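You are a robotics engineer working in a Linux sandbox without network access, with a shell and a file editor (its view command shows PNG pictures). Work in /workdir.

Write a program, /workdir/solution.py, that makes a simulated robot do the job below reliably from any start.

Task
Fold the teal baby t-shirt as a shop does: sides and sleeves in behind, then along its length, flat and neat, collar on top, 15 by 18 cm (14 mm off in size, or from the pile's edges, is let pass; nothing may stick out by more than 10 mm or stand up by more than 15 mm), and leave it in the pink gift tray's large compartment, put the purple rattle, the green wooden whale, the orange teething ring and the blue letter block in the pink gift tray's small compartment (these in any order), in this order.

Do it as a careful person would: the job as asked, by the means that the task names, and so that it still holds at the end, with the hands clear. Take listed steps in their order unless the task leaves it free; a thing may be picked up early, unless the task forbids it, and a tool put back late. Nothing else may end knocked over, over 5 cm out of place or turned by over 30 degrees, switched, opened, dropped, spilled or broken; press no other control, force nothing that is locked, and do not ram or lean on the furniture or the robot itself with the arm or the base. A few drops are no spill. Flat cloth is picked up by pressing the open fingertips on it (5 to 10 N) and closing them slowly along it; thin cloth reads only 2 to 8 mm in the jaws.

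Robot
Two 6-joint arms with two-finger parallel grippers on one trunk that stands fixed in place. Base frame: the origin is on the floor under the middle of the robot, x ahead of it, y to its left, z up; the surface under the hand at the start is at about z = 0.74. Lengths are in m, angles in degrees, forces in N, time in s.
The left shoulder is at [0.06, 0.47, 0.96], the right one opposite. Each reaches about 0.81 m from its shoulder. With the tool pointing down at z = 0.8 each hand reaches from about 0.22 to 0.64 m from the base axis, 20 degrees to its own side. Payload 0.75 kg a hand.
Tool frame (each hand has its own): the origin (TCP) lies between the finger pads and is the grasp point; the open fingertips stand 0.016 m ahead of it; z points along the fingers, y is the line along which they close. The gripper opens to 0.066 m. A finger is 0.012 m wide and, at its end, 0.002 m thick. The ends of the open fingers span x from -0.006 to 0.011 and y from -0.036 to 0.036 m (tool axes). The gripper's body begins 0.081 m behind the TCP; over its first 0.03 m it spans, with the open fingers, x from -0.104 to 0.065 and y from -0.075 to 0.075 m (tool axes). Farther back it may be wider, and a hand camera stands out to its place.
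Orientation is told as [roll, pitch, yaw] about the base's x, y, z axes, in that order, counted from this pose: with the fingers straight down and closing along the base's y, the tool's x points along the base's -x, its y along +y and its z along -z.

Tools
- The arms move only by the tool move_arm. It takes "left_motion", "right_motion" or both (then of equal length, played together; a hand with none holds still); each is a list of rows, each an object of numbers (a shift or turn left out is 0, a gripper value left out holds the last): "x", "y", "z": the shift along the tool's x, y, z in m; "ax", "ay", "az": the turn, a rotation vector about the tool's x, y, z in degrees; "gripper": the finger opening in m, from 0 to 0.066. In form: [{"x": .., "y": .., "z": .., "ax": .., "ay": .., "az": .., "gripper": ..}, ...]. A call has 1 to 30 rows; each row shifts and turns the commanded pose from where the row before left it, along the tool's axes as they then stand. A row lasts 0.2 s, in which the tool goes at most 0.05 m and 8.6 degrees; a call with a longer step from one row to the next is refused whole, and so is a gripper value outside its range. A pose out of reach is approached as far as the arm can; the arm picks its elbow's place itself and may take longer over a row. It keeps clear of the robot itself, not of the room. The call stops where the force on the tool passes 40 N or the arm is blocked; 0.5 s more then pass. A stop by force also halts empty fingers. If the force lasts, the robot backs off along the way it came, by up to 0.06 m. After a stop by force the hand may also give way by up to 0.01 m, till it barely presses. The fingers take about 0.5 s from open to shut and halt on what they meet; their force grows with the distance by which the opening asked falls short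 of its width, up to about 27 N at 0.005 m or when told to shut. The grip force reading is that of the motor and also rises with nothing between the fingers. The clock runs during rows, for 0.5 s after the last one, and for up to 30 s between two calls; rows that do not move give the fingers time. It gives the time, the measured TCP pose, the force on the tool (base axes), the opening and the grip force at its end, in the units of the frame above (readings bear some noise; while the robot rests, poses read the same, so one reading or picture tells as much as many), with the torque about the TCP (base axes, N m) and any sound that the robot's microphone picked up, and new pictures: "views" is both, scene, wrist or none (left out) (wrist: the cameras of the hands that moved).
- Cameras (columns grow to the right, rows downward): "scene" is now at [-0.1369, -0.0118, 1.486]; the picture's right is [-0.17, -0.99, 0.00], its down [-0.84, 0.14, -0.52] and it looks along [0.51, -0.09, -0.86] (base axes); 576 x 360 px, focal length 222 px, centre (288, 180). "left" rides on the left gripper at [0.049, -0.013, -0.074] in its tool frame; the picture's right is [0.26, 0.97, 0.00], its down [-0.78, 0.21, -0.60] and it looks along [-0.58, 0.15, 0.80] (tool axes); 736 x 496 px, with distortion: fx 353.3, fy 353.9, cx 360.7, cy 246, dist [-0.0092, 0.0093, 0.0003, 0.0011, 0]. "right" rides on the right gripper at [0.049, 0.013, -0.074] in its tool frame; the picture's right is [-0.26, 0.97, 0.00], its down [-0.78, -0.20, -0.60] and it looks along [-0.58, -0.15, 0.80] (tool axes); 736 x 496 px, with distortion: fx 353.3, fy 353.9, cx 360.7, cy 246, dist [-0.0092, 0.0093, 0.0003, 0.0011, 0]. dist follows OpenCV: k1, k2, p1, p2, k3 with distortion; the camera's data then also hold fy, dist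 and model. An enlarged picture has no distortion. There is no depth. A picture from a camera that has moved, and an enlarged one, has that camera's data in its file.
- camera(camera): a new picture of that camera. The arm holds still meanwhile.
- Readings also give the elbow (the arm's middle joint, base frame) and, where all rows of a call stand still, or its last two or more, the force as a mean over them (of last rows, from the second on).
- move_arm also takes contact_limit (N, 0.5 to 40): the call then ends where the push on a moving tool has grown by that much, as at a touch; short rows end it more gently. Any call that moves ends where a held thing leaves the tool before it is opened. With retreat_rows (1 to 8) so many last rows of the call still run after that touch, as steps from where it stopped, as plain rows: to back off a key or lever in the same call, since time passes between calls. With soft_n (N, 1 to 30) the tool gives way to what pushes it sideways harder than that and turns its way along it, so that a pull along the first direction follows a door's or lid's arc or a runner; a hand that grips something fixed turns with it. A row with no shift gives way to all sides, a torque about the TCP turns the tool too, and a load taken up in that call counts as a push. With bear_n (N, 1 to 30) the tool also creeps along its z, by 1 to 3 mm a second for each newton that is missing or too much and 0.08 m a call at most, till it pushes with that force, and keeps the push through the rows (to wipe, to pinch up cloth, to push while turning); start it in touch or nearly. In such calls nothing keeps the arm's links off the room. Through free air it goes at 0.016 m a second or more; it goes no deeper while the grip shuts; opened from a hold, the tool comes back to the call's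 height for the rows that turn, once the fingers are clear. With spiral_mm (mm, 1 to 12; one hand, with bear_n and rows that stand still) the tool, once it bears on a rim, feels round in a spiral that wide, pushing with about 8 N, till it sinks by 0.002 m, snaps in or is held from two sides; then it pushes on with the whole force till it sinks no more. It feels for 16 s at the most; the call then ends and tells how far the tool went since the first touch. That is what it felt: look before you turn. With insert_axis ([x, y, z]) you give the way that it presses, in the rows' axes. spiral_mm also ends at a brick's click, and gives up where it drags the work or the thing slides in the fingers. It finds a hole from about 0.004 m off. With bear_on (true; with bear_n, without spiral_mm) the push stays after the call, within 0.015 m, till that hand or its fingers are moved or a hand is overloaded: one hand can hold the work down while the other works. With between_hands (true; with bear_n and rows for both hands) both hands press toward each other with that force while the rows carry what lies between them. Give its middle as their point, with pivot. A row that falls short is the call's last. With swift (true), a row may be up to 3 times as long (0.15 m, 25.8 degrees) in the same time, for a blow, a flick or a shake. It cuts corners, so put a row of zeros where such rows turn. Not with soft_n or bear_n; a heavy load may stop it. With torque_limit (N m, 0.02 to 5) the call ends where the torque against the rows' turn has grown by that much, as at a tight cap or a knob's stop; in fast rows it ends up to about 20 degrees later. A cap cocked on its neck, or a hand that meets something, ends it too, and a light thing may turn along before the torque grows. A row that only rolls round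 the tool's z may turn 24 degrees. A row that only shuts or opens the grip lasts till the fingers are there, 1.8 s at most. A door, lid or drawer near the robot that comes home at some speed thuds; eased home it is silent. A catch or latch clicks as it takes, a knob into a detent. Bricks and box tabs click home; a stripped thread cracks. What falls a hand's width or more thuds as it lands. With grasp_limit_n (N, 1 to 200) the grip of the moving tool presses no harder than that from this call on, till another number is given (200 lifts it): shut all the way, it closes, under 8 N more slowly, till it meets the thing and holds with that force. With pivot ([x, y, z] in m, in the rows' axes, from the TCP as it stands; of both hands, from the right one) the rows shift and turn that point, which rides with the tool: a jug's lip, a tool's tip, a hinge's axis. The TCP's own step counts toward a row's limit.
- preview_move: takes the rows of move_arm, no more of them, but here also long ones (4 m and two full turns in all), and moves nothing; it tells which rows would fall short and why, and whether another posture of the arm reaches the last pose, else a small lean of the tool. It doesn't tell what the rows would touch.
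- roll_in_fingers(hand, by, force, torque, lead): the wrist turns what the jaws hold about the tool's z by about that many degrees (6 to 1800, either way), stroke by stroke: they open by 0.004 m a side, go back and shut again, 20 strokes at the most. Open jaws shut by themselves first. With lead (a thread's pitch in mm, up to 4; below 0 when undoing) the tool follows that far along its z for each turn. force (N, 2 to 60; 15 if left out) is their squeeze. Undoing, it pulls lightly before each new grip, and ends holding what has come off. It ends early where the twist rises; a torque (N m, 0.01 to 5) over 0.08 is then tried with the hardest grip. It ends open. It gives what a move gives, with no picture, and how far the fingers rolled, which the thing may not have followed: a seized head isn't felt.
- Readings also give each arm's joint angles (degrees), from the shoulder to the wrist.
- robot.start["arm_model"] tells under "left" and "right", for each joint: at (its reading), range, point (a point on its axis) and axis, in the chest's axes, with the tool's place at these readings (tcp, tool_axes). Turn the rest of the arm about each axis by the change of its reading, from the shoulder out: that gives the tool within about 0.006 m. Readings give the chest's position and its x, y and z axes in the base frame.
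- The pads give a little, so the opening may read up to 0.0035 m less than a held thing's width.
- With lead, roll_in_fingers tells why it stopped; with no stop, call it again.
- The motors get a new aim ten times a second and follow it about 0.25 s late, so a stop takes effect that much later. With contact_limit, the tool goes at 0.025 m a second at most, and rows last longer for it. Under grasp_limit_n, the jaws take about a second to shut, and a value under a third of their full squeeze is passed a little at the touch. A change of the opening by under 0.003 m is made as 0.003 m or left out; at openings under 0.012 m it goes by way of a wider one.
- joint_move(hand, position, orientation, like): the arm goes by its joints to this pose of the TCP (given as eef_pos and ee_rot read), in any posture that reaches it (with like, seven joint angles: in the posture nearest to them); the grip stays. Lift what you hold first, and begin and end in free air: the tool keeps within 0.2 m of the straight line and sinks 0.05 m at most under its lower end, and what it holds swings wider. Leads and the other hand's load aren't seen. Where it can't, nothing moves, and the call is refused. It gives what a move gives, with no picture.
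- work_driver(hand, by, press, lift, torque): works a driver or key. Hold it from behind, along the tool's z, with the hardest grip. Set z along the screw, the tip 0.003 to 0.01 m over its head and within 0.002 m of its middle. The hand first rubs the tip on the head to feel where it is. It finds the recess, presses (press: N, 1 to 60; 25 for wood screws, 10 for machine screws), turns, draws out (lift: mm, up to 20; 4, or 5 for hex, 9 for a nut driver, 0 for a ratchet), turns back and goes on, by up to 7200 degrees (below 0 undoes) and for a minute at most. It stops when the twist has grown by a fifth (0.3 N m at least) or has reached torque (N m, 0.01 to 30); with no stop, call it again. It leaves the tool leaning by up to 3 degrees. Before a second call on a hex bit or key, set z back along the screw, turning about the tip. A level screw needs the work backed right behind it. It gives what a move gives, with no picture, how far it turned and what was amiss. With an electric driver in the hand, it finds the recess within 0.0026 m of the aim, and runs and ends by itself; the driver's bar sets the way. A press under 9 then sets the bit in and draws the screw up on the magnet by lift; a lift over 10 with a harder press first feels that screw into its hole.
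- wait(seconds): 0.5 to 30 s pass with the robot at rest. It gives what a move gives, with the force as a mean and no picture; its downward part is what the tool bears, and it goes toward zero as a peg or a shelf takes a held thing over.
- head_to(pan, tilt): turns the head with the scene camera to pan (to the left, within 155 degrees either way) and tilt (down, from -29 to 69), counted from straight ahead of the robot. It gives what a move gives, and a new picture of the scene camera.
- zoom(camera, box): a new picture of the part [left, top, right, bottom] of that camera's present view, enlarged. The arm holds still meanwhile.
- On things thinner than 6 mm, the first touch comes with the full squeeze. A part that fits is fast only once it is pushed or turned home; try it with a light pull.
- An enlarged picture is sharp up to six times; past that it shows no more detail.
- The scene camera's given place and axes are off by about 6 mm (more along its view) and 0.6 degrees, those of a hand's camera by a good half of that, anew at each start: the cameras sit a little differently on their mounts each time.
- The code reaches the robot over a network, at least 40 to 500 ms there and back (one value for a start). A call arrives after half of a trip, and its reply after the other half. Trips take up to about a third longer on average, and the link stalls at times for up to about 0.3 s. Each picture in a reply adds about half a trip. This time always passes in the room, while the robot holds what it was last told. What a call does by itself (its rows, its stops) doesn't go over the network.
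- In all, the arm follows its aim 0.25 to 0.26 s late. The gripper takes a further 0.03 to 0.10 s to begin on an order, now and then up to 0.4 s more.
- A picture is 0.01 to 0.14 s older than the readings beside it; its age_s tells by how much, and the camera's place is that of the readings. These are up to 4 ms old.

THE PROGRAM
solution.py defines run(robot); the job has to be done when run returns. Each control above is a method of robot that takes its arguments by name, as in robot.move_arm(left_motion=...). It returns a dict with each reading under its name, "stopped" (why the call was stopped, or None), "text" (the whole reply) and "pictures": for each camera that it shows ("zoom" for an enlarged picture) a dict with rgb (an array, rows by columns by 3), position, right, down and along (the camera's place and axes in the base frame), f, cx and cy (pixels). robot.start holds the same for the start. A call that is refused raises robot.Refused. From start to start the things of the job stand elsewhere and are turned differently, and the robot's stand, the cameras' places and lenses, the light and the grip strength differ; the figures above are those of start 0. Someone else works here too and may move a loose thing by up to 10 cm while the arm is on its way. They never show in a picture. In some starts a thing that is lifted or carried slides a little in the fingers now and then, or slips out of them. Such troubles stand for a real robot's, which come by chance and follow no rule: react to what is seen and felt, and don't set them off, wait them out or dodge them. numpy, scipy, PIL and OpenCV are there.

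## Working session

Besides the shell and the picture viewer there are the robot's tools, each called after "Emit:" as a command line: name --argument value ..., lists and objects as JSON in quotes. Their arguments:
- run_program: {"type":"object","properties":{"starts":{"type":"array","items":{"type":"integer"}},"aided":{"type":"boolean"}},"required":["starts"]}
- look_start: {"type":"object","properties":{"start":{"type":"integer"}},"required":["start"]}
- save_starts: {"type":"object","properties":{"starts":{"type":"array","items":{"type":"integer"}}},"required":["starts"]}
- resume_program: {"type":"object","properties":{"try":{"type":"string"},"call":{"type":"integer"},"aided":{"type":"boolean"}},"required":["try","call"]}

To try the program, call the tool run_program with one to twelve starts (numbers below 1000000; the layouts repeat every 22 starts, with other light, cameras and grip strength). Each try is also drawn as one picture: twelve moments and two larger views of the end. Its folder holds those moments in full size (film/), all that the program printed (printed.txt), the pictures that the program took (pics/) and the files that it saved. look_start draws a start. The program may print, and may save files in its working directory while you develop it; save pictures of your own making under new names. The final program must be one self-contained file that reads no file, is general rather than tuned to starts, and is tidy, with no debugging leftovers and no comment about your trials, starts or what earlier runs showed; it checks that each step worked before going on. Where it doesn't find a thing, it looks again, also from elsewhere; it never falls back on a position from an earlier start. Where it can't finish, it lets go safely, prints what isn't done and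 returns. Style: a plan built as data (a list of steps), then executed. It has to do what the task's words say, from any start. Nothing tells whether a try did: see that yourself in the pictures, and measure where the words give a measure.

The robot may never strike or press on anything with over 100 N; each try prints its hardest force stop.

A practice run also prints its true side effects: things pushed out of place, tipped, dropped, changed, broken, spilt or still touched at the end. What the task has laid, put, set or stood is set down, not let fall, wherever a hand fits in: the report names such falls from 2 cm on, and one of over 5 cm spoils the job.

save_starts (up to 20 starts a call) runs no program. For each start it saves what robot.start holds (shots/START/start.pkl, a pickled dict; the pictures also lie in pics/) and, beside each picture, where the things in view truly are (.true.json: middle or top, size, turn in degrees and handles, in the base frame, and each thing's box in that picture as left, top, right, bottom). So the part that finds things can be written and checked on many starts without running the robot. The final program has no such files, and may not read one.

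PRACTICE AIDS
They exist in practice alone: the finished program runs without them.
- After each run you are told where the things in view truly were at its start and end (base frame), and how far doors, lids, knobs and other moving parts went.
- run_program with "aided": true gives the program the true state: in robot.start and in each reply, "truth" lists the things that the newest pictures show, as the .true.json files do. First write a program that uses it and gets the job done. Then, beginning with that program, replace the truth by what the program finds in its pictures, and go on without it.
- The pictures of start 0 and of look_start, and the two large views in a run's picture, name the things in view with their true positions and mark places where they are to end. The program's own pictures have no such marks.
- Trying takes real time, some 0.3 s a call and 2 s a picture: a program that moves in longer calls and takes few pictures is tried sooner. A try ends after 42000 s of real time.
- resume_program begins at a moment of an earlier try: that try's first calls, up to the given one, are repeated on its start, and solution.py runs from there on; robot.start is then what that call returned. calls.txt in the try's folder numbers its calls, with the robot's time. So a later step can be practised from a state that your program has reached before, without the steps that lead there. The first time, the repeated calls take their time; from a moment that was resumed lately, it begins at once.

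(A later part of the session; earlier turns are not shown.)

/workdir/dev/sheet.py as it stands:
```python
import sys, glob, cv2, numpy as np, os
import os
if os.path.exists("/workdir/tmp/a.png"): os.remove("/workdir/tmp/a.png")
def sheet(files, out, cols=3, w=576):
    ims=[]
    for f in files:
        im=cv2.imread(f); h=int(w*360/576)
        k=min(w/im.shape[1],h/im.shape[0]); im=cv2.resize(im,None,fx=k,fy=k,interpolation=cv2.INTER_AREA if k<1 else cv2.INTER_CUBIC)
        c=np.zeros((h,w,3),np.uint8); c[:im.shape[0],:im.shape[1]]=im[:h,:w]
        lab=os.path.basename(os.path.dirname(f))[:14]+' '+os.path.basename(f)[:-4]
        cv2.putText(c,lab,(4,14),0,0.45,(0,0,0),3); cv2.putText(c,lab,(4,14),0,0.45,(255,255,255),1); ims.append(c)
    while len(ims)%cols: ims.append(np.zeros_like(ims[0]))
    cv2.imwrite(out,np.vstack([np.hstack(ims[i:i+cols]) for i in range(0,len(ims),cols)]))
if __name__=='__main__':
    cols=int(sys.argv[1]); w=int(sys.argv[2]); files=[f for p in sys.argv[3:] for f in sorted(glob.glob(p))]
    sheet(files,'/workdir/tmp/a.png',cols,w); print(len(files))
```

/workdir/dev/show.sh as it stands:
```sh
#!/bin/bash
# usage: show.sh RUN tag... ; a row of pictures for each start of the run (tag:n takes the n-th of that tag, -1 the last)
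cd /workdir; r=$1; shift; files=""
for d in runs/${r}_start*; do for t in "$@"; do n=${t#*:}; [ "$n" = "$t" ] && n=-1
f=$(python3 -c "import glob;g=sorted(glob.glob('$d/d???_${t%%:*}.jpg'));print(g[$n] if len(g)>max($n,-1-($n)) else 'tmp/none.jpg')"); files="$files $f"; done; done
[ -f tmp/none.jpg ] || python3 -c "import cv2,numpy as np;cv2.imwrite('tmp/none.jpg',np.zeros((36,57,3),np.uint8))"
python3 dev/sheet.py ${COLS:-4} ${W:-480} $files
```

```bash
cd /workdir; COLS=8 W=240 dev/show.sh 034 pack press_l shut_l pinched half half_l hang done; for s in 1 12 16 20 3 5 7 9; do echo $s; sed -n '/STEP lay the/,/STEP bring the tray/p' runs/034_start$s/log.txt | grep -E '^(press|pinch|ease|lay_in)' | head -7 | cut -c1-150 | sed 's/ r\[[^]]*\]//g; s/  */ /g'; done
```

```text
64
1
press w1617 t280.2 | l [409 146 751] e[ 2 -4 8] F[-11 7 15] o35.7 g0 | r [405 58 751] e[ 3 6 11] F[-10 -12 12] o35.8 g
press w1631 t281.6 | l [409 147 751] e[ 4 -9 11] F[-4 3 16] o35.7 g0 | r [405 58 750] e[ 3 12 18] F[-2 0 14] o35.8 g0 
pinch w1667 t284.8 | l [411 148 749] e[0 0 0] F[-2 0 13] o13.7 g0 | r [407 57 750] e[0 0 0] F[ 0 1 11] o12.7 g0 stopped in ro
pinch w1687 t286.3 | l [411 146 750] e[ 0 -1 1] F[1 0 4] o3.6 g33 | r [406 58 751] e[-1 1 1] F[1 0 2] o2.5 g33 
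ease_off w1704 t287.6 | l [409 147 760] e[-2 0 -8] F[ 6 -3 -5] o3.5 g33 | r [402 57 756] e[ -3 -2 -13] F[12 14 -6] o2.5 g33 
lay_in w1744 t291.2 | l [372 149 844] e[ 2 0 -6] F[ 7 -4 -4] o3.5 g33 | r [365 59 839] e[ 0 0 -11] F[ 8 10 -3] o2.5 g33 
lay_in w1778 t294.8 | l [376 150 964] e[ -4 2 -11] F[ 0 -1 -6] o3.5 g33 | r [370 57 959] e[ -5 -2 -16] F[ 1 1 -4] o2.5 g3
12
press w1692 t320.7 | l [405 147 751] e[ 2 -4 9] F[-10 8 18] o36.1 g0 | r [403 58 750] e[ 2 5 10] F[ -9 -10 11] o36.7 g0 
press w1716 t322.3 | l [405 147 751] e[ 4 -9 11] F[-1 2 14] o36.7 g0 | r [403 58 749] e[ 3 11 18] F[-5 -3 15] o36.7 g0 
pinch w1778 t326.3 | l [404 145 753] e[0 0 0] F[-1 1 15] o12.6 g1 | r [400 61 752] e[0 0 0] F[-4 -3 14] o11.2 g2 stopped in ro
pinch w1858 t332.5 | l [404 144 754] e[ 0 -1 1] F[-1 0 4] o3.9 g33 | r [400 61 752] e[0 0 1] F[3 2 2] o3.6 g12 
ease_off w1878 t333.9 | l [402 143 763] e[-2 -1 -8] F[ 6 -4 -5] o3.6 g33 | r [397 58 756] e[ -3 -2 -14] F[11 12 -5] o3.6 g12 
lay_in w1929 t338.5 | l [371 150 844] e[ 1 1 -6] F[ 6 -4 -4] o3.6 g33 | r [367 56 840] e[ -1 -3 -10] F[ 8 11 -3] o3.6 g12 
lay_in w1965 t342.8 | l [377 150 963] e[ -3 1 -12] F[ 1 -1 -4] o3.6 g33 | r [374 58 964] e[ -4 -1 -11] F[-2 -2 -4] o3.6 g1
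16
press w1482 t270.9 | l [405 148 751] e[ 1 -4 9] F[-14 9 21] o39.1 g0 | r [402 59 751] e[ 2 6 11] F[-5 -6 12] o39.8 g0 
press w1501 t272.2 | l [405 149 751] e[ 3 -8 11] F[-4 3 20] o39.6 g0 | r [402 59 750] e[ 3 11 18] F[ 0 1 13] o40.3 g0 
pinch w1575 t275.8 | l [406 147 751] e[0 0 0] F[-2 1 16] o13.2 g3 | r [402 59 752] e[0 0 0] F[-1 0 13] o16.6 g1 stopped in ro
pinch w1678 t282.4 | l [406 146 752] e[ 0 -1 1] F[-1 0 3] o3.6 g31 | r [402 60 753] e[0 1 1] F[3 3 2] o4.6 g9 
ease_off w1698 t283.6 | l [405 146 763] e[-1 0 -7] F[ 8 -5 -6] o3.6 g31 | r [398 58 758] e[ -4 -2 -13] F[11 13 -5] o4.6 g9 
lay_in w1736 t286.5 | l [373 150 844] e[ 0 0 -6] F[ 7 -6 -3] o3.6 g31 | r [367 60 838] e[ -1 -1 -12] F[ 7 10 -4] o4.6 g9 
lay_in w1772 t289.6 | l [379 148 964] e[ -4 -1 -11] F[ 0 -2 -5] o3.6 g31 | r [373 59 960] e[ -5 -1 -15] F[ 0 2 -4] o4.6 g9
20
press w1453 t293.1 | l [405 148 754] e[ 3 -3 11] F[-14 10 23] o42.2 g0 | r [400 58 752] e[ 3 5 13] F[ 2 1 14] o43.2 g0 
press w1470 t294.5 | l [404 149 754] e[ 4 -7 11] F[-6 3 17] o43.4 g0 | r [399 58 752] e[ 3 11 18] F[ 1 2 13] o43.9 g0 
pinch w1628 t303.9 | l [405 148 752] e[ 5 -8 9] F[-1 0 14] o7.7 g5 | r [399 57 751] e[ 3 10 17] F[-2 -2 12] o8.2 g4 
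ease_off w1654 t305.9 | l [398 151 756] e[ -7 3 -14] F[ 3 -2 -4] o3.8 g28 | r [396 54 753] e[ -3 -3 -16] F[ 8 10 -1] o3.6 g2
lay_in w1696 t309.5 | l [371 150 837] e[ -1 1 -13] F[ 7 -4 -4] o3.8 g28 | r [365 55 827] e[ -1 -5 -23] F[ 6 10 -4] o3.6 g2
lay_in w1730 t313.0 | l [378 150 957] e[ -4 1 -18] F[ 1 -2 -4] o3.8 g28 | r [373 59 949] e[ -3 -1 -26] F[ 0 -1 -4] o3.6 g2
lay_in w1768 t317.2 | l [ 418 -100 963] e[ 0 3 -12] F[-10 11 -2] o3.8 g28 | r [ 418 -194 960] e[ 1 -1 -15] F[ 8 5 -1
3
press w1365 t244.6 | l [408 147 750] e[ 2 -3 8] F[-9 6 16] o35.4 g0 | r [406 57 751] e[ 3 5 12] F[-11 -13 14] o35.8 g0 
press w1378 t245.8 | l [408 147 750] e[ 4 -7 11] F[-7 2 18] o35.5 g0 | r [405 57 751] e[ 4 11 18] F[-6 -6 16] o36.2 g0 
pinch w1428 t249.3 | l [409 146 750] e[0 0 0] F[-5 3 16] o11.2 g1 | r [405 58 752] e[0 0 0] F[ 0 1 13] o14.2 g0 stopped in ro
pinch w1510 t255.3 | l [409 145 751] e[ 1 -1 1] F[1 0 3] o3.8 g29 | r [404 59 753] e[-1 1 1] F[1 1 2] o1.6 g13 
ease_off w1528 t256.2 | l [408 146 761] e[-1 1 -9] F[ 6 -5 -7] o3.7 g29 | r [403 57 758] e[ -2 -2 -13] F[ 9 12 -7] o1.4 g12 
lay_in w1561 t258.8 | l [385 150 811] e[0 0 0] F[-1 0 -1] o3.7 g29 | r [379 57 806] e[0 0 0] F[4 6 0] o0.0 g2 stopped in row 6 
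press w1675 t280.4 | l [414 149 750] e[ 2 -3 8] F[-9 5 15] o38.6 g0 | r [414 60 752] e[ 3 6 12] F[ 3 1 12] o39.0 g0 
5
press w1415 t265.7 | l [404 146 753] e[ 2 -3 10] F[-11 7 20] o39.2 g0 | r [403 57 752] e[ 2 6 13] F[ 1 0 13] o39.6 g0 
press w1435 t267.1 | l [404 147 753] e[ 3 -8 12] F[-6 3 17] o40.0 g0 | r [402 57 752] e[ 2 13 19] F[-1 2 12] o40.0 g0 
pinch w1563 t275.2 | l [406 148 750] e[ 5 -7 9] F[-2 0 12] o4.0 g33 | r [405 54 750] e[ 5 9 17] F[ 0 1 11] o8.3 g5 
ease_off w1594 t277.2 | l [401 150 753] e[ -6 2 -15] F[ 6 -4 -4] o4.0 g33 | r [400 51 752] e[ -5 -3 -16] F[-1 0 -1] o3.6 g2
lay_in w1634 t280.4 | l [369 149 837] e[ -1 1 -13] F[ 8 -5 -4] o4.0 g33 | r [367 53 826] e[ -1 -4 -24] F[ 8 10 -3] o3.6 g2
lay_in w1660 t283.6 | l [376 148 956] e[ -5 1 -19] F[ 0 -1 -6] o4.0 g33 | r [375 56 953] e[ -3 -1 -22] F[-1 -1 -4] o3.6 g2
lay_in w1698 t287.6 | l [ 418 -100 961] e[ -1 4 -14] F[-11 13 -2] o4.0 g33 | r [ 418 -195 961] e[ 0 -1 -14] F[8 5 0] o
7
press w1384 t246.8 | l [412 147 751] e[ 2 -5 8] F[-2 1 13] o29.9 g0 | r [409 58 751] e[ 3 5 12] F[ 1 -1 11] o29.9 g0 
press w1398 t247.9 | l [411 147 750] e[ 4 -9 11] F[-1 0 15] o30.1 g0 | r [409 58 751] e[ 4 12 19] F[ 4 5 14] o30.1 g0 
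pinch w1506 t255.1 | l [412 148 749] e[ 4 -8 10] F[ 0 0 12] o2.8 g9 | r [407 59 751] e[ 2 12 19] F[ 5 6 13] o3.9 g7 
ease_off w1530 t256.4 | l [408 151 752] e[ -3 3 -15] F[ 8 -4 -4] o2.3 g9 | r [403 56 753] e[ -4 -3 -16] F[ 8 10 -1] o3.0 g5 
lay_in w1566 t259.0 | l [371 152 838] e[ 1 2 -12] F[ 6 -4 -4] o2.3 g8 | r [364 55 827] e[ -2 -5 -23] F[ 7 12 -4] o1.6 g27
lay_in w1594 t261.8 | l [375 152 956] e[ -4 2 -19] F[ 0 -1 -4] o2.3 g9 | r [370 57 951] e[ -5 -3 -24] F[-2 -1 -3] o1.6 g27
lay_in w1627 t265.5 | l [419 -99 959] e[ -1 5 -16] F[-8 11 -1] o2.3 g8 | r [ 419 -195 961] e[ 0 -1 -14] F[ 9 5 -1] o1.6 
9
press w1528 t282.5 | l [408 147 751] e[ 2 -3 8] F[-5 6 17] o43.7 g0 | r [406 58 750] e[ 2 5 10] F[-5 -6 12] o44.2 g0 
press w1550 t283.9 | l [408 147 751] e[ 4 -7 11] F[-4 3 18] o44.0 g0 | r [405 58 749] e[ 4 11 18] F[-8 -8 15] o44.2 g0 
pinch w1630 t288.8 | l [409 145 752] e[ 5 -10 12] F[-3 2 17] o3.6 g33 | r [405 60 750] e[ 4 13 19] F[-1 0 14] o4.5 g21 
ease_off w1656 t290.9 | l [404 147 758] e[ -5 2 -13] F[ 6 -4 -5] o3.4 g33 | r [402 57 753] e[ -4 -3 -15] F[-2 -2 0] o3.4 g3
lay_in w1705 t294.5 | l [370 150 838] e[ -1 2 -12] F[ 6 -5 -5] o3.4 g33 | r [366 55 825] e[ -2 -4 -25] F[ 8 11 -4] o3.4 g3
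lay_in w1745 t298.0 | l [377 151 958] e[ -4 2 -17] F[ 1 -1 -6] o3.4 g32 | r [374 57 950] e[ -3 -1 -25] F[-1 -1 -4] o3.4 g3
lay_in w1787 t302.1 | l [ 418 -100 963] e[ -1 3 -12] F[-10 11 -3] o3.4 g34 | r [ 417 -192 961] e[ -1 0 -14] F[ 8 5 -1
```

View /workdir/tmp/a.png

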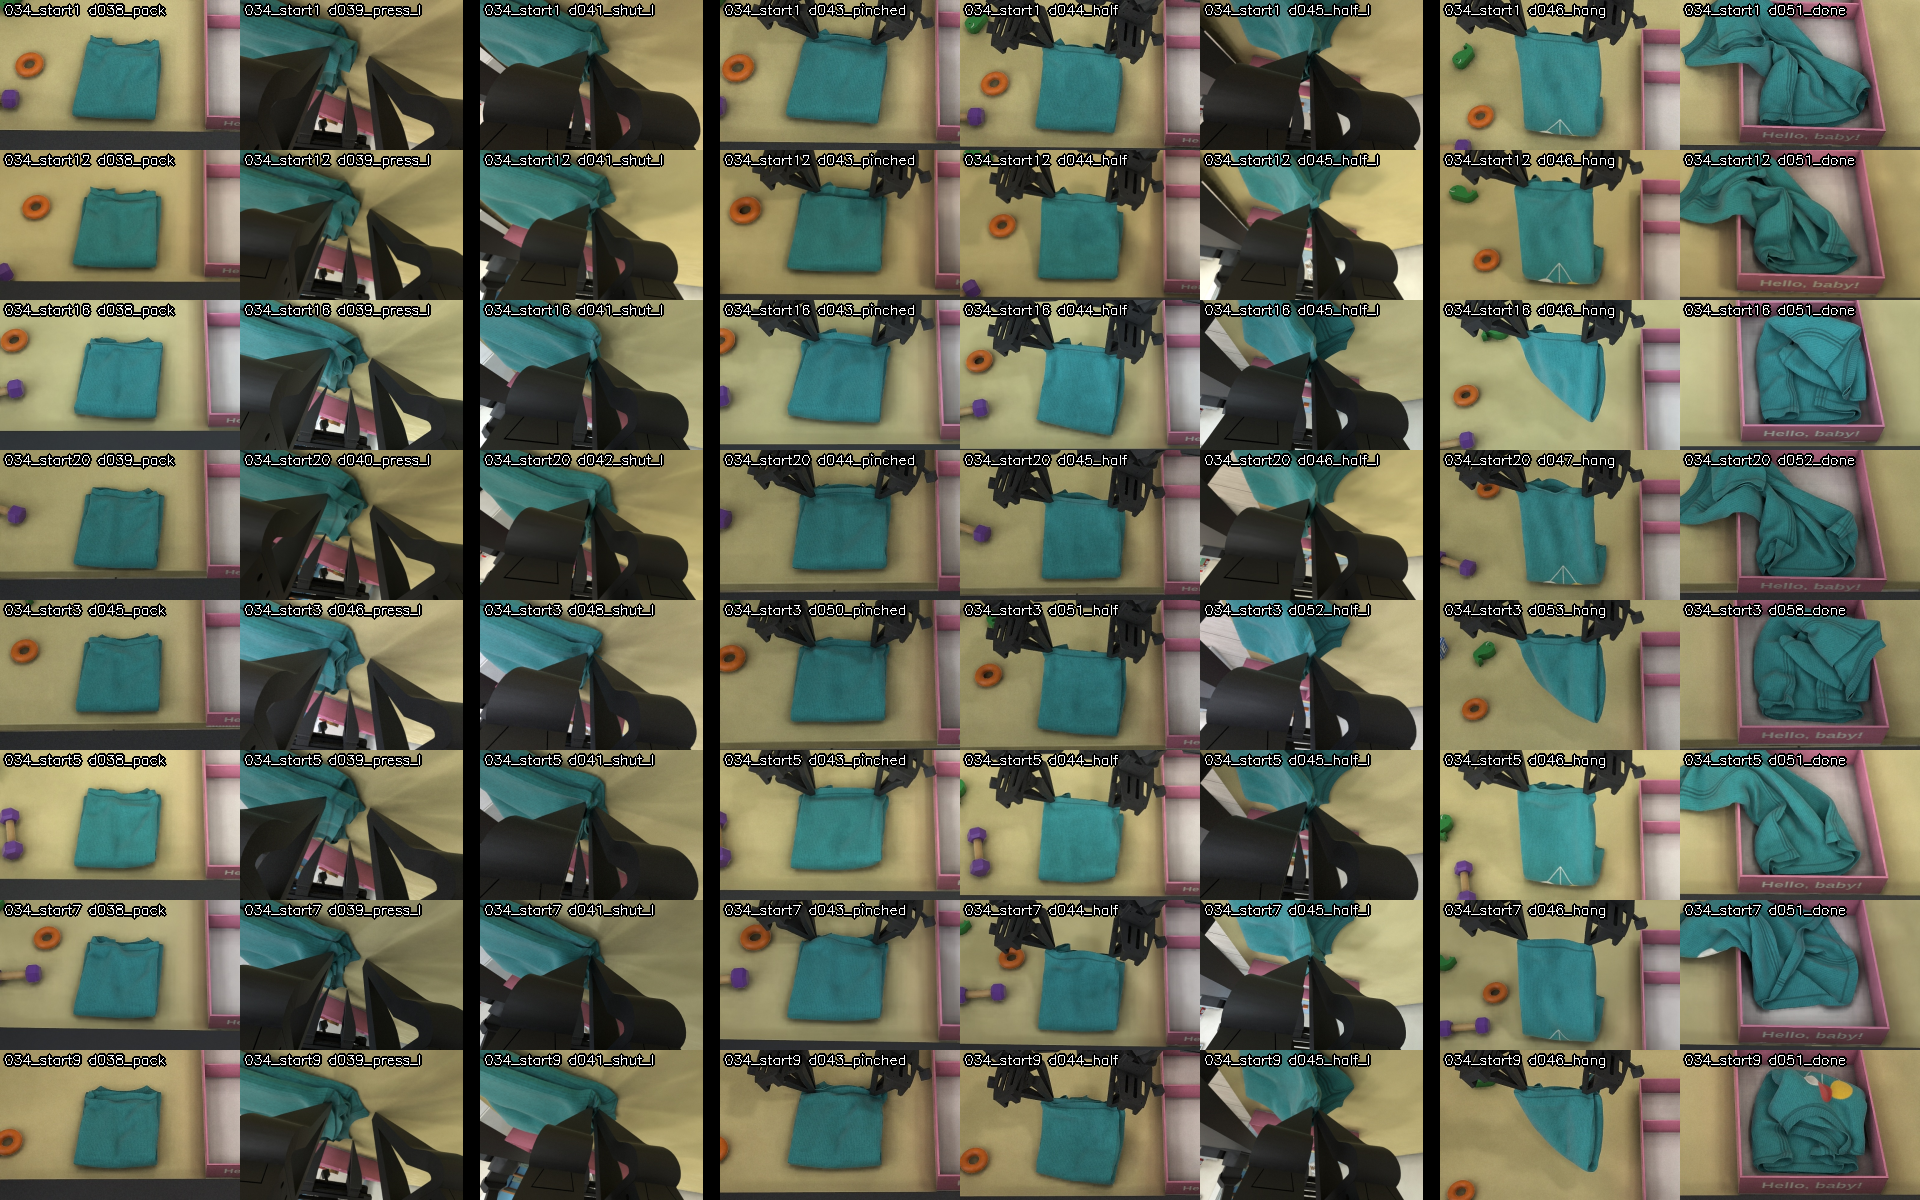

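```bash
cd /workdir && sed -n '/STEP put the blue/,$p' runs/034_start1/log.txt | cut -c1-330 | grep -v '^# {' | head -60 | sed 's/ r\[[^]]*\]//g; s/  */ /g'; grep -h -A30 'STEP put the purple' runs/034_start12/log.txt | cut -c1-200 | head -24
```

```text
# STEP put the blue letter block in the small compartment 0
# CALL 297
# tray Frame(0.4547, 0.0916, -179.6) 0.81 {'name': "pink gift tray's large compartment", 'top': [0.316, 0.088, 0.744], 'size': [0.184, 0.214], 'yaw': -90.0}
# blue letter block Frame(0.4874, 0.5128, 7.9) 0.94 {'name': 'blue letter block', 'centre': [0.479, 0.502, 0.758], 'size': [0.036, 0.036, 0.036], 'yaw': 92.0, 'tilt': 0, 'foot_top_z': [0.74, 0.776]}
pick w2210 t452.3 | l [461 509 824] e[-2 0 -3] F[4 0 3] o65.5 g0 
# hover Frame(0.4853, 0.5054, 1.7) 0.74
# grip lean 0 roll 0
pick w2212 t454.5 | l [478 505 785] e[-8 0 -7] F[-5 -2 1] o59.5 g0 
settle w2212 t455.5 | l [486 506 785] e[ 0 1 -7] F[-10 -1 1] o59.5 g0 
pick w2213 t457.3 | l [489 506 748] e[ 4 1 -4] F[0 0 3] o59.5 g0 
settle w2214 t458.2 | l [485 506 746] e[ 0 0 -6] F[ 6 1 -1] o59.5 g0 
pick w2215 t460.2 | l [485 505 746] e[-1 0 -6] F[ 4 0 -1] o35.1 g20 
pick w2217 t461.6 | l [479 505 766] e[ -7 -1 -16] F[ 5 0 -6] o35.1 g19 
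set_down w2222 t466.8 | l [328 114 822] e[0 0 0] F[-7 8 1] o35.1 g19 left hand out of reach, approached as far as the arm can: row 20 (row 20: joint 6 at its end (1 is at the shoulder); short by 0.022 m and 7.0 degrees)
set_down w2223 t467.7 | l [328 114 822] e[0 0 0] F[-4 7 0] o35.1 g19 left hand out of reach, approached as far as the arm can: row 1 (row 1: joint 6 at its end (1 is at the shoulder); short by 0.023 m and 7.0 degrees)
set_down w2224 t468.6 | l [329 112 823] e[0 0 0] F[-5 8 0] o35.1 g20 left hand out of reach, approached as far as the arm can: row 1 (row 1: joint 6 at its end (1 is at the shoulder); short by 0.024 m and 7.0 degrees)
set_down w2225 t469.6 | l [329 112 823] e[0 0 0] F[-6 8 0] o35.1 g20 left hand out of reach, approached as far as the arm can: row 1 (row 1: joint 6 at its end (1 is at the shoulder); short by 0.021 m and 7.0 degrees)
# FAILED the left hand does not reach its place
let_go w2244 t473.4 | l [334 105 756] e[ 5 -7 8] F[ 1 -1 10] o35.1 g20 
let_go w2260 t474.8 | l [333 106 752] e[ 5 -5 4] F[ 2 -2 5] o51.0 g0 
withdraw w2274 t477.1 | l [329 110 842] e[ 0 -2 -8] F[ 5 -7 -3] o51.1 g0 
park w2276 t481.2 | l [297 453 961] e[-3 -7 -9] F[ 2 0 -4] o51.1 g0 
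park w2277 t482.2 | l [296 459 963] e[-4 -1 -7] F[-1 0 -5] o51.1 g0 
# STEP put the blue letter block in the small compartment 1
# CALL 321
# tray Frame(0.4541, 0.0918, -179.6) 0.74 {'name': "pink gift tray's large compartment", 'top': [0.316, 0.088, 0.744], 'size': [0.184, 0.214], 'yaw': -90.0}
# blue letter block Frame(0.3728, 0.0879, -48.5) 1.0 {'name': 'blue letter block', 'centre': [0.359, 0.084, 0.771], 'size': [0.036, 0.036, 0.036], 'yaw': -138.0, 'tilt': 95, 'foot_top_z': [0.75, 0.792]}
pick w2282 t489.1 | l [391 106 823] e[ 0 1 -4] F[ 2 -2 3] o65.9 g0 
# hover Frame(0.3568, 0.0744, 44.1) 0.9
pick w2286 t494.4 | l [334 88 825] e[ 0 2 -2] F[ 1 -1 4] o65.9 g0 
# hover Frame(0.3713, 0.0850, 41.5) 0.98
pick w2289 t499.6 | l [389 103 824] e[-1 2 -3] F[ 1 -2 3] o65.9 g0 
# hover Frame(0.3566, 0.0746, 44.3) 0.96
pick w2292 t504.9 | l [334 87 825] e[ 0 2 -2] F[ 1 -2 3] o65.9 g0 
# hover Frame(0.3712, 0.0850, 41.5) 0.98
# grip lean 0 roll 0
pick w2296 t509.5 | l [366 89 786] e[-5 4 -6] F[-6 8 2] o60.1 g0 
settle w2296 t510.5 | l [372 85 785] e[ 0 0 -7] F[-6 7 2] o60.1 g0 
pick w2301 t512.4 | l [374 83 750] e[ 3 -2 -2] F[ 1 -1 5] o60.1 g0 
settle w2308 t513.4 | l [373 85 748] e[ 2 0 -4] F[ 7 -8 4] o59.8 g0 
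pick w2322 t515.4 | l [371 87 748] e[ 0 1 -4] F[ 3 -4 5] o35.4 g19 
pick w2334 t516.7 | l [368 90 764] e[ -3 5 -18] F[ 7 -9 -5] o35.4 g19 
set_down w2352 t520.9 | l [254 49 814] e[ -4 4 -16] F[ 6 -10 -3] o35.4 g19 
settle w2353 t521.8 | l [256 46 817] e[ -1 2 -13] F[-2 6 -3] o35.4 g19 
settle w2354 t522.8 | l [258 44 821] e[ 0 -1 -9] F[-3 8 -2] o35.4 g19 
set_down w2356 t524.9 | l [261 39 783] e[ 3 -5 -3] F[ 0 -3 3] o35.3 g19 
set_down w2358 t526.1 | l [259 42 766] e[ 2 -2 -2] F[-1 -1 2] o35.3 g19 
set_down w2366 t527.2 | l [260 44 754] e[ 2 0 -2] F[ 1 -1 3] o35.3 g19 
settle w2371 t528.2 | l [259 45 753] e[ 1 1 -3] F[ 2 -3 0] o35.3 g19 
set_down w2382 t529.7 | l [258 46 753] e[ 1 1 -3] F[-1 1 1] o47.3 g0 
set_down w2389 t531.9 | l [255 51 828] e[ -3 7 -18] F[ 0 0 -6] o47.3 g0 
park w2392 t537.5 | l [295 459 961] e[-5 -1 -9] F[ 0 -1 -5] o47.3 g0 
# STEP put the tray back 0
# CALL 358
# tray Frame(0.4543, 0.0916, -179.6) 0.77 {'name': "pink gift tray's large compartment", 'top': [0.316, 0.088, 0.744], 'size': [0.184, 0.214], 'yaw': -90.0}
# FAILED the right hand does not reach its place
# STEP put the tray back 1
# CALL 359
# tray Frame(0.3383, 0.0909, 0.4) 0.77 {'name': "pink gift tray's large compartment", 'top': [0.316, 0.088, 0.744], 'size': [0.184, 0.214], 'yaw': -90.0}
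lower w2396 t542.5 | r [377 -4 819] e[-1 -1 -6] F[ 0 -2 3] o29.5 g0 
# STEP put the purple rattle in the small compartment 0
# CALL 224
# tray Frame(0.3347, 0.0711, -1.3) 0.9 {'name': "pink gift tray's large compartment", 'top': [0.335, 0.071, 0.744], 'size': [0.184, 0.214], 'yaw': -92.0}
# {'name': 'purple rattle', 'centre': [0.208, 0.323, 0.756], 'size': [0.096, 0.036, 0.031], 'yaw': 126.0, 'tilt': 0, 'foot_top_z': [0.74, 0.771]}
# purple rattle Frame(0.1932, 0.2857, 15.2) 0.26 {'name': 'purple rattle', 'centre': [0.208, 0.323, 0.756], 'size': [0.096, 0.036, 0.031], 'yaw': 126.0, 'tilt': 0, 'foot_top_z': [0.74, 0.771]}
pick      w2192 t419.3 | l [221 286 827] e[ 1  1 -1] r[0 0 0] F[1 0 3] o65.8 g0 
# hover Frame(0.2053, 0.3233, -59.8) 0.66
pick      w2199 t429.2 | l [219 341 829] e[-1  1  0] r[0 0 0] F[ 0 -1  3] o65.8 g0 
# hover Frame(0.2072, 0.3217, -54.4) 0.75
# grip lean 27 roll -15
pick      w2205 t437.5 | l [217 325 785] e[-4  4 -1] r[0 1 0] F[-2  2  2] o38.6 g0 
settle    w2206 t438.7 | l [223 321 784] e[ 2  0 -2] r[0 0 0] F[-4  2  2] o38.6 g0 
pick      w2207 t440.7 | l [208 319 750] e[ 5 -2  0] r[0 0 0] F[2 0 3] o38.6 g0 
settle    w2207 t441.8 | l [203 322 749] e[-1  1 -1] r[0 0 0] F[ 3 -1  0] o38.6 g0 
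pick      w2209 t444.0 | l [201 322 748] e[-2  1 -2] r[0 1 0] F[ 2 -1  0] o12.6 g19 
pick      w2210 t445.8 | l [228 324 774] e[-5  2 -6] r[1 1 0] F[-1  0 -7] o12.6 g19 
set_down  w2214 t448.9 | l [319 371 816] e[-6  1 -3] r[0 1 0] F[-6  0  1] o12.6 g19 
settle    w2216 t450.0 | l [325 370 815] e[ 0  0 -4] r[0 1 0] F[-6  1  1] o12.6 g19 
set_down  w2218 t452.7 | l [330 369 773] e[ 5 -1 -2] r[0 1 0] F[0 0 3] o12.6 g19 
set_down  w2219 t454.1 | l [328 370 756] e[ 3  0 -1] r[0 0 0] F[1 0 2] o12.6 g19 
set_down  w2221 t455.4 | l [326 371 746] e[1 1 1] r[0 0 0] F[ 1  1 11] o12.6 g19 
set_down  w2223 t457.5 | l [325 371 744] e[ 0  1 -1] r[0 1 0] F[-1  1  4] o24.6 g0 
set_down  w2224 t459.9 | l [330 371 823] e[ -7   1 -10] r[1 2 0] F[ 0  0 -6] o24.6 g0 
pick      w2226 t462.5 | l [305 371 819] e[ 0  1 -1] r[0 0 0] F[0 0 4] o66.1 g0 
```

```bash
cd /workdir; ls dev runs | head -120; wc -l dev/*.py; cat dev/mk.sh; cat dev/x0.py
```

```text
dev:
an1.py
an10.py
an11.py
an2.py
an3.py
an4.py
an5.py
an6.py
an7.py
an8.py
an9.py
base.py
cloth.py
cloth_025.py
cloth_old.py
core.py
core_old.py
e1.py
e10.py
e11.py
e12.py
e13.py
e14.py
e2.py
e3.py
e4.py
e5.py
e6.py
e7.py
e8.py
e9.py
hm.py
job.py
job_025.py
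job_031.py
job_032.py
lg.sh
load.py
mk.sh
sheet.py
show.sh
sk.py
t1.py
things.py
x0.py
x1.py
x2.py

runs:
003_start1
004_start0
005_start0
006_start0
006_start10
006_start3
006_start7
007_start110
007_start132
007_start22
007_start44
007_start66
007_start88
008_start0
009_start110
009_start132
009_start22
009_start44
009_start66
009_start88
010_start110
010_start132
010_start154
010_start176
010_start22
010_start44
010_start66
010_start88
011_start22
011_start44
011_start66
011_start88
012_start114
012_start26
012_start4
012_start48
012_start70
012_start92
013_start114
014_start114
015_start114
016_start114
017_start114
018_start114
019_start114
020_start1
020_start12
020_start15
020_start16
020_start2
020_start21
020_start6
020_start9
021_start34
021_start39
022_start34
022_start39
023_start39
024_start39
025_start27
025_start34
026_start39
027_start27
027_start34
028_start27
028_start34
029_start27
030_start2
030_start7
031_start12
    11 dev/an1.py
    28 dev/an10.py
    15 dev/an11.py
    54 dev/an2.py
    18 dev/an3.py
    38 dev/an4.py
    30 dev/an5.py
    31 dev/an6.py
     8 dev/an7.py
    15 dev/an8.py
    26 dev/an9.py
   110 dev/base.py
   195 dev/cloth.py
   193 dev/cloth_025.py
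   120 dev/cloth_old.py
   521 dev/core.py
   527 dev/core_old.py
    22 dev/e1.py
    91 dev/e10.py
   110 dev/e11.py
   113 dev/e12.py
   123 dev/e13.py
    19 dev/e14.py
    19 dev/e2.py
    67 dev/e3.py
    37 dev/e4.py
    47 dev/e5.py
    43 dev/e6.py
    25 dev/e7.py
    47 dev/e8.py
    31 dev/e9.py
    47 dev/hm.py
   548 dev/job.py
   519 dev/job_025.py
   538 dev/job_031.py
   539 dev/job_032.py
    10 dev/load.py
    16 dev/sheet.py
    17 dev/sk.py
    13 dev/t1.py
   139 dev/things.py
     4 dev/x0.py
    37 dev/x1.py
    91 dev/x2.py
  5252 total
#!/bin/bash
# usage: mk.sh [resume_folder calls] ; extra python for dev_setup in $EXTRA ; extra file in $X ; number of steps in $N
cd /workdir
cat dev/core.py dev/things.py dev/cloth.py dev/job.py $X | grep -v '^    job, plan = Job(Rig(robot)), make_plan()' > solution.py
if [ -n "$1" ]; then
cat >> solution.py <<F
def dev_setup(robot):
    job, purpose = load_job(robot, '$1_start%d' % start_no(), $2); plan = make_plan(); plan = plan[[s[0] for s in plan].index(purpose):]
F
else
cat >> solution.py <<F
def dev_setup(robot):
    job, plan = Job(Rig(robot)), make_plan(); job.rig.robot = Counting(robot)
F
fi
cat >> solution.py <<F
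    $EXTRA
    return job, plan[:$N]
F
python3 -m pyflakes solution.py 2>/dev/null; python3 -c "import ast;ast.parse(open('solution.py').read())"

ATTEMPTS = 2
P = {12: dict(depth=0.034, roll=8), 1: dict(depth=0.034, roll=14), 9: dict(depth=0.042, roll=8), 20: dict(depth=0.042, roll=13),
     3: dict(depth=0.034, roll=11), 7: dict(depth=0.028, roll=14), 16: dict(depth=0.038, roll=11), 5: dict(depth=0.038, roll=16)}[start_no()]
```

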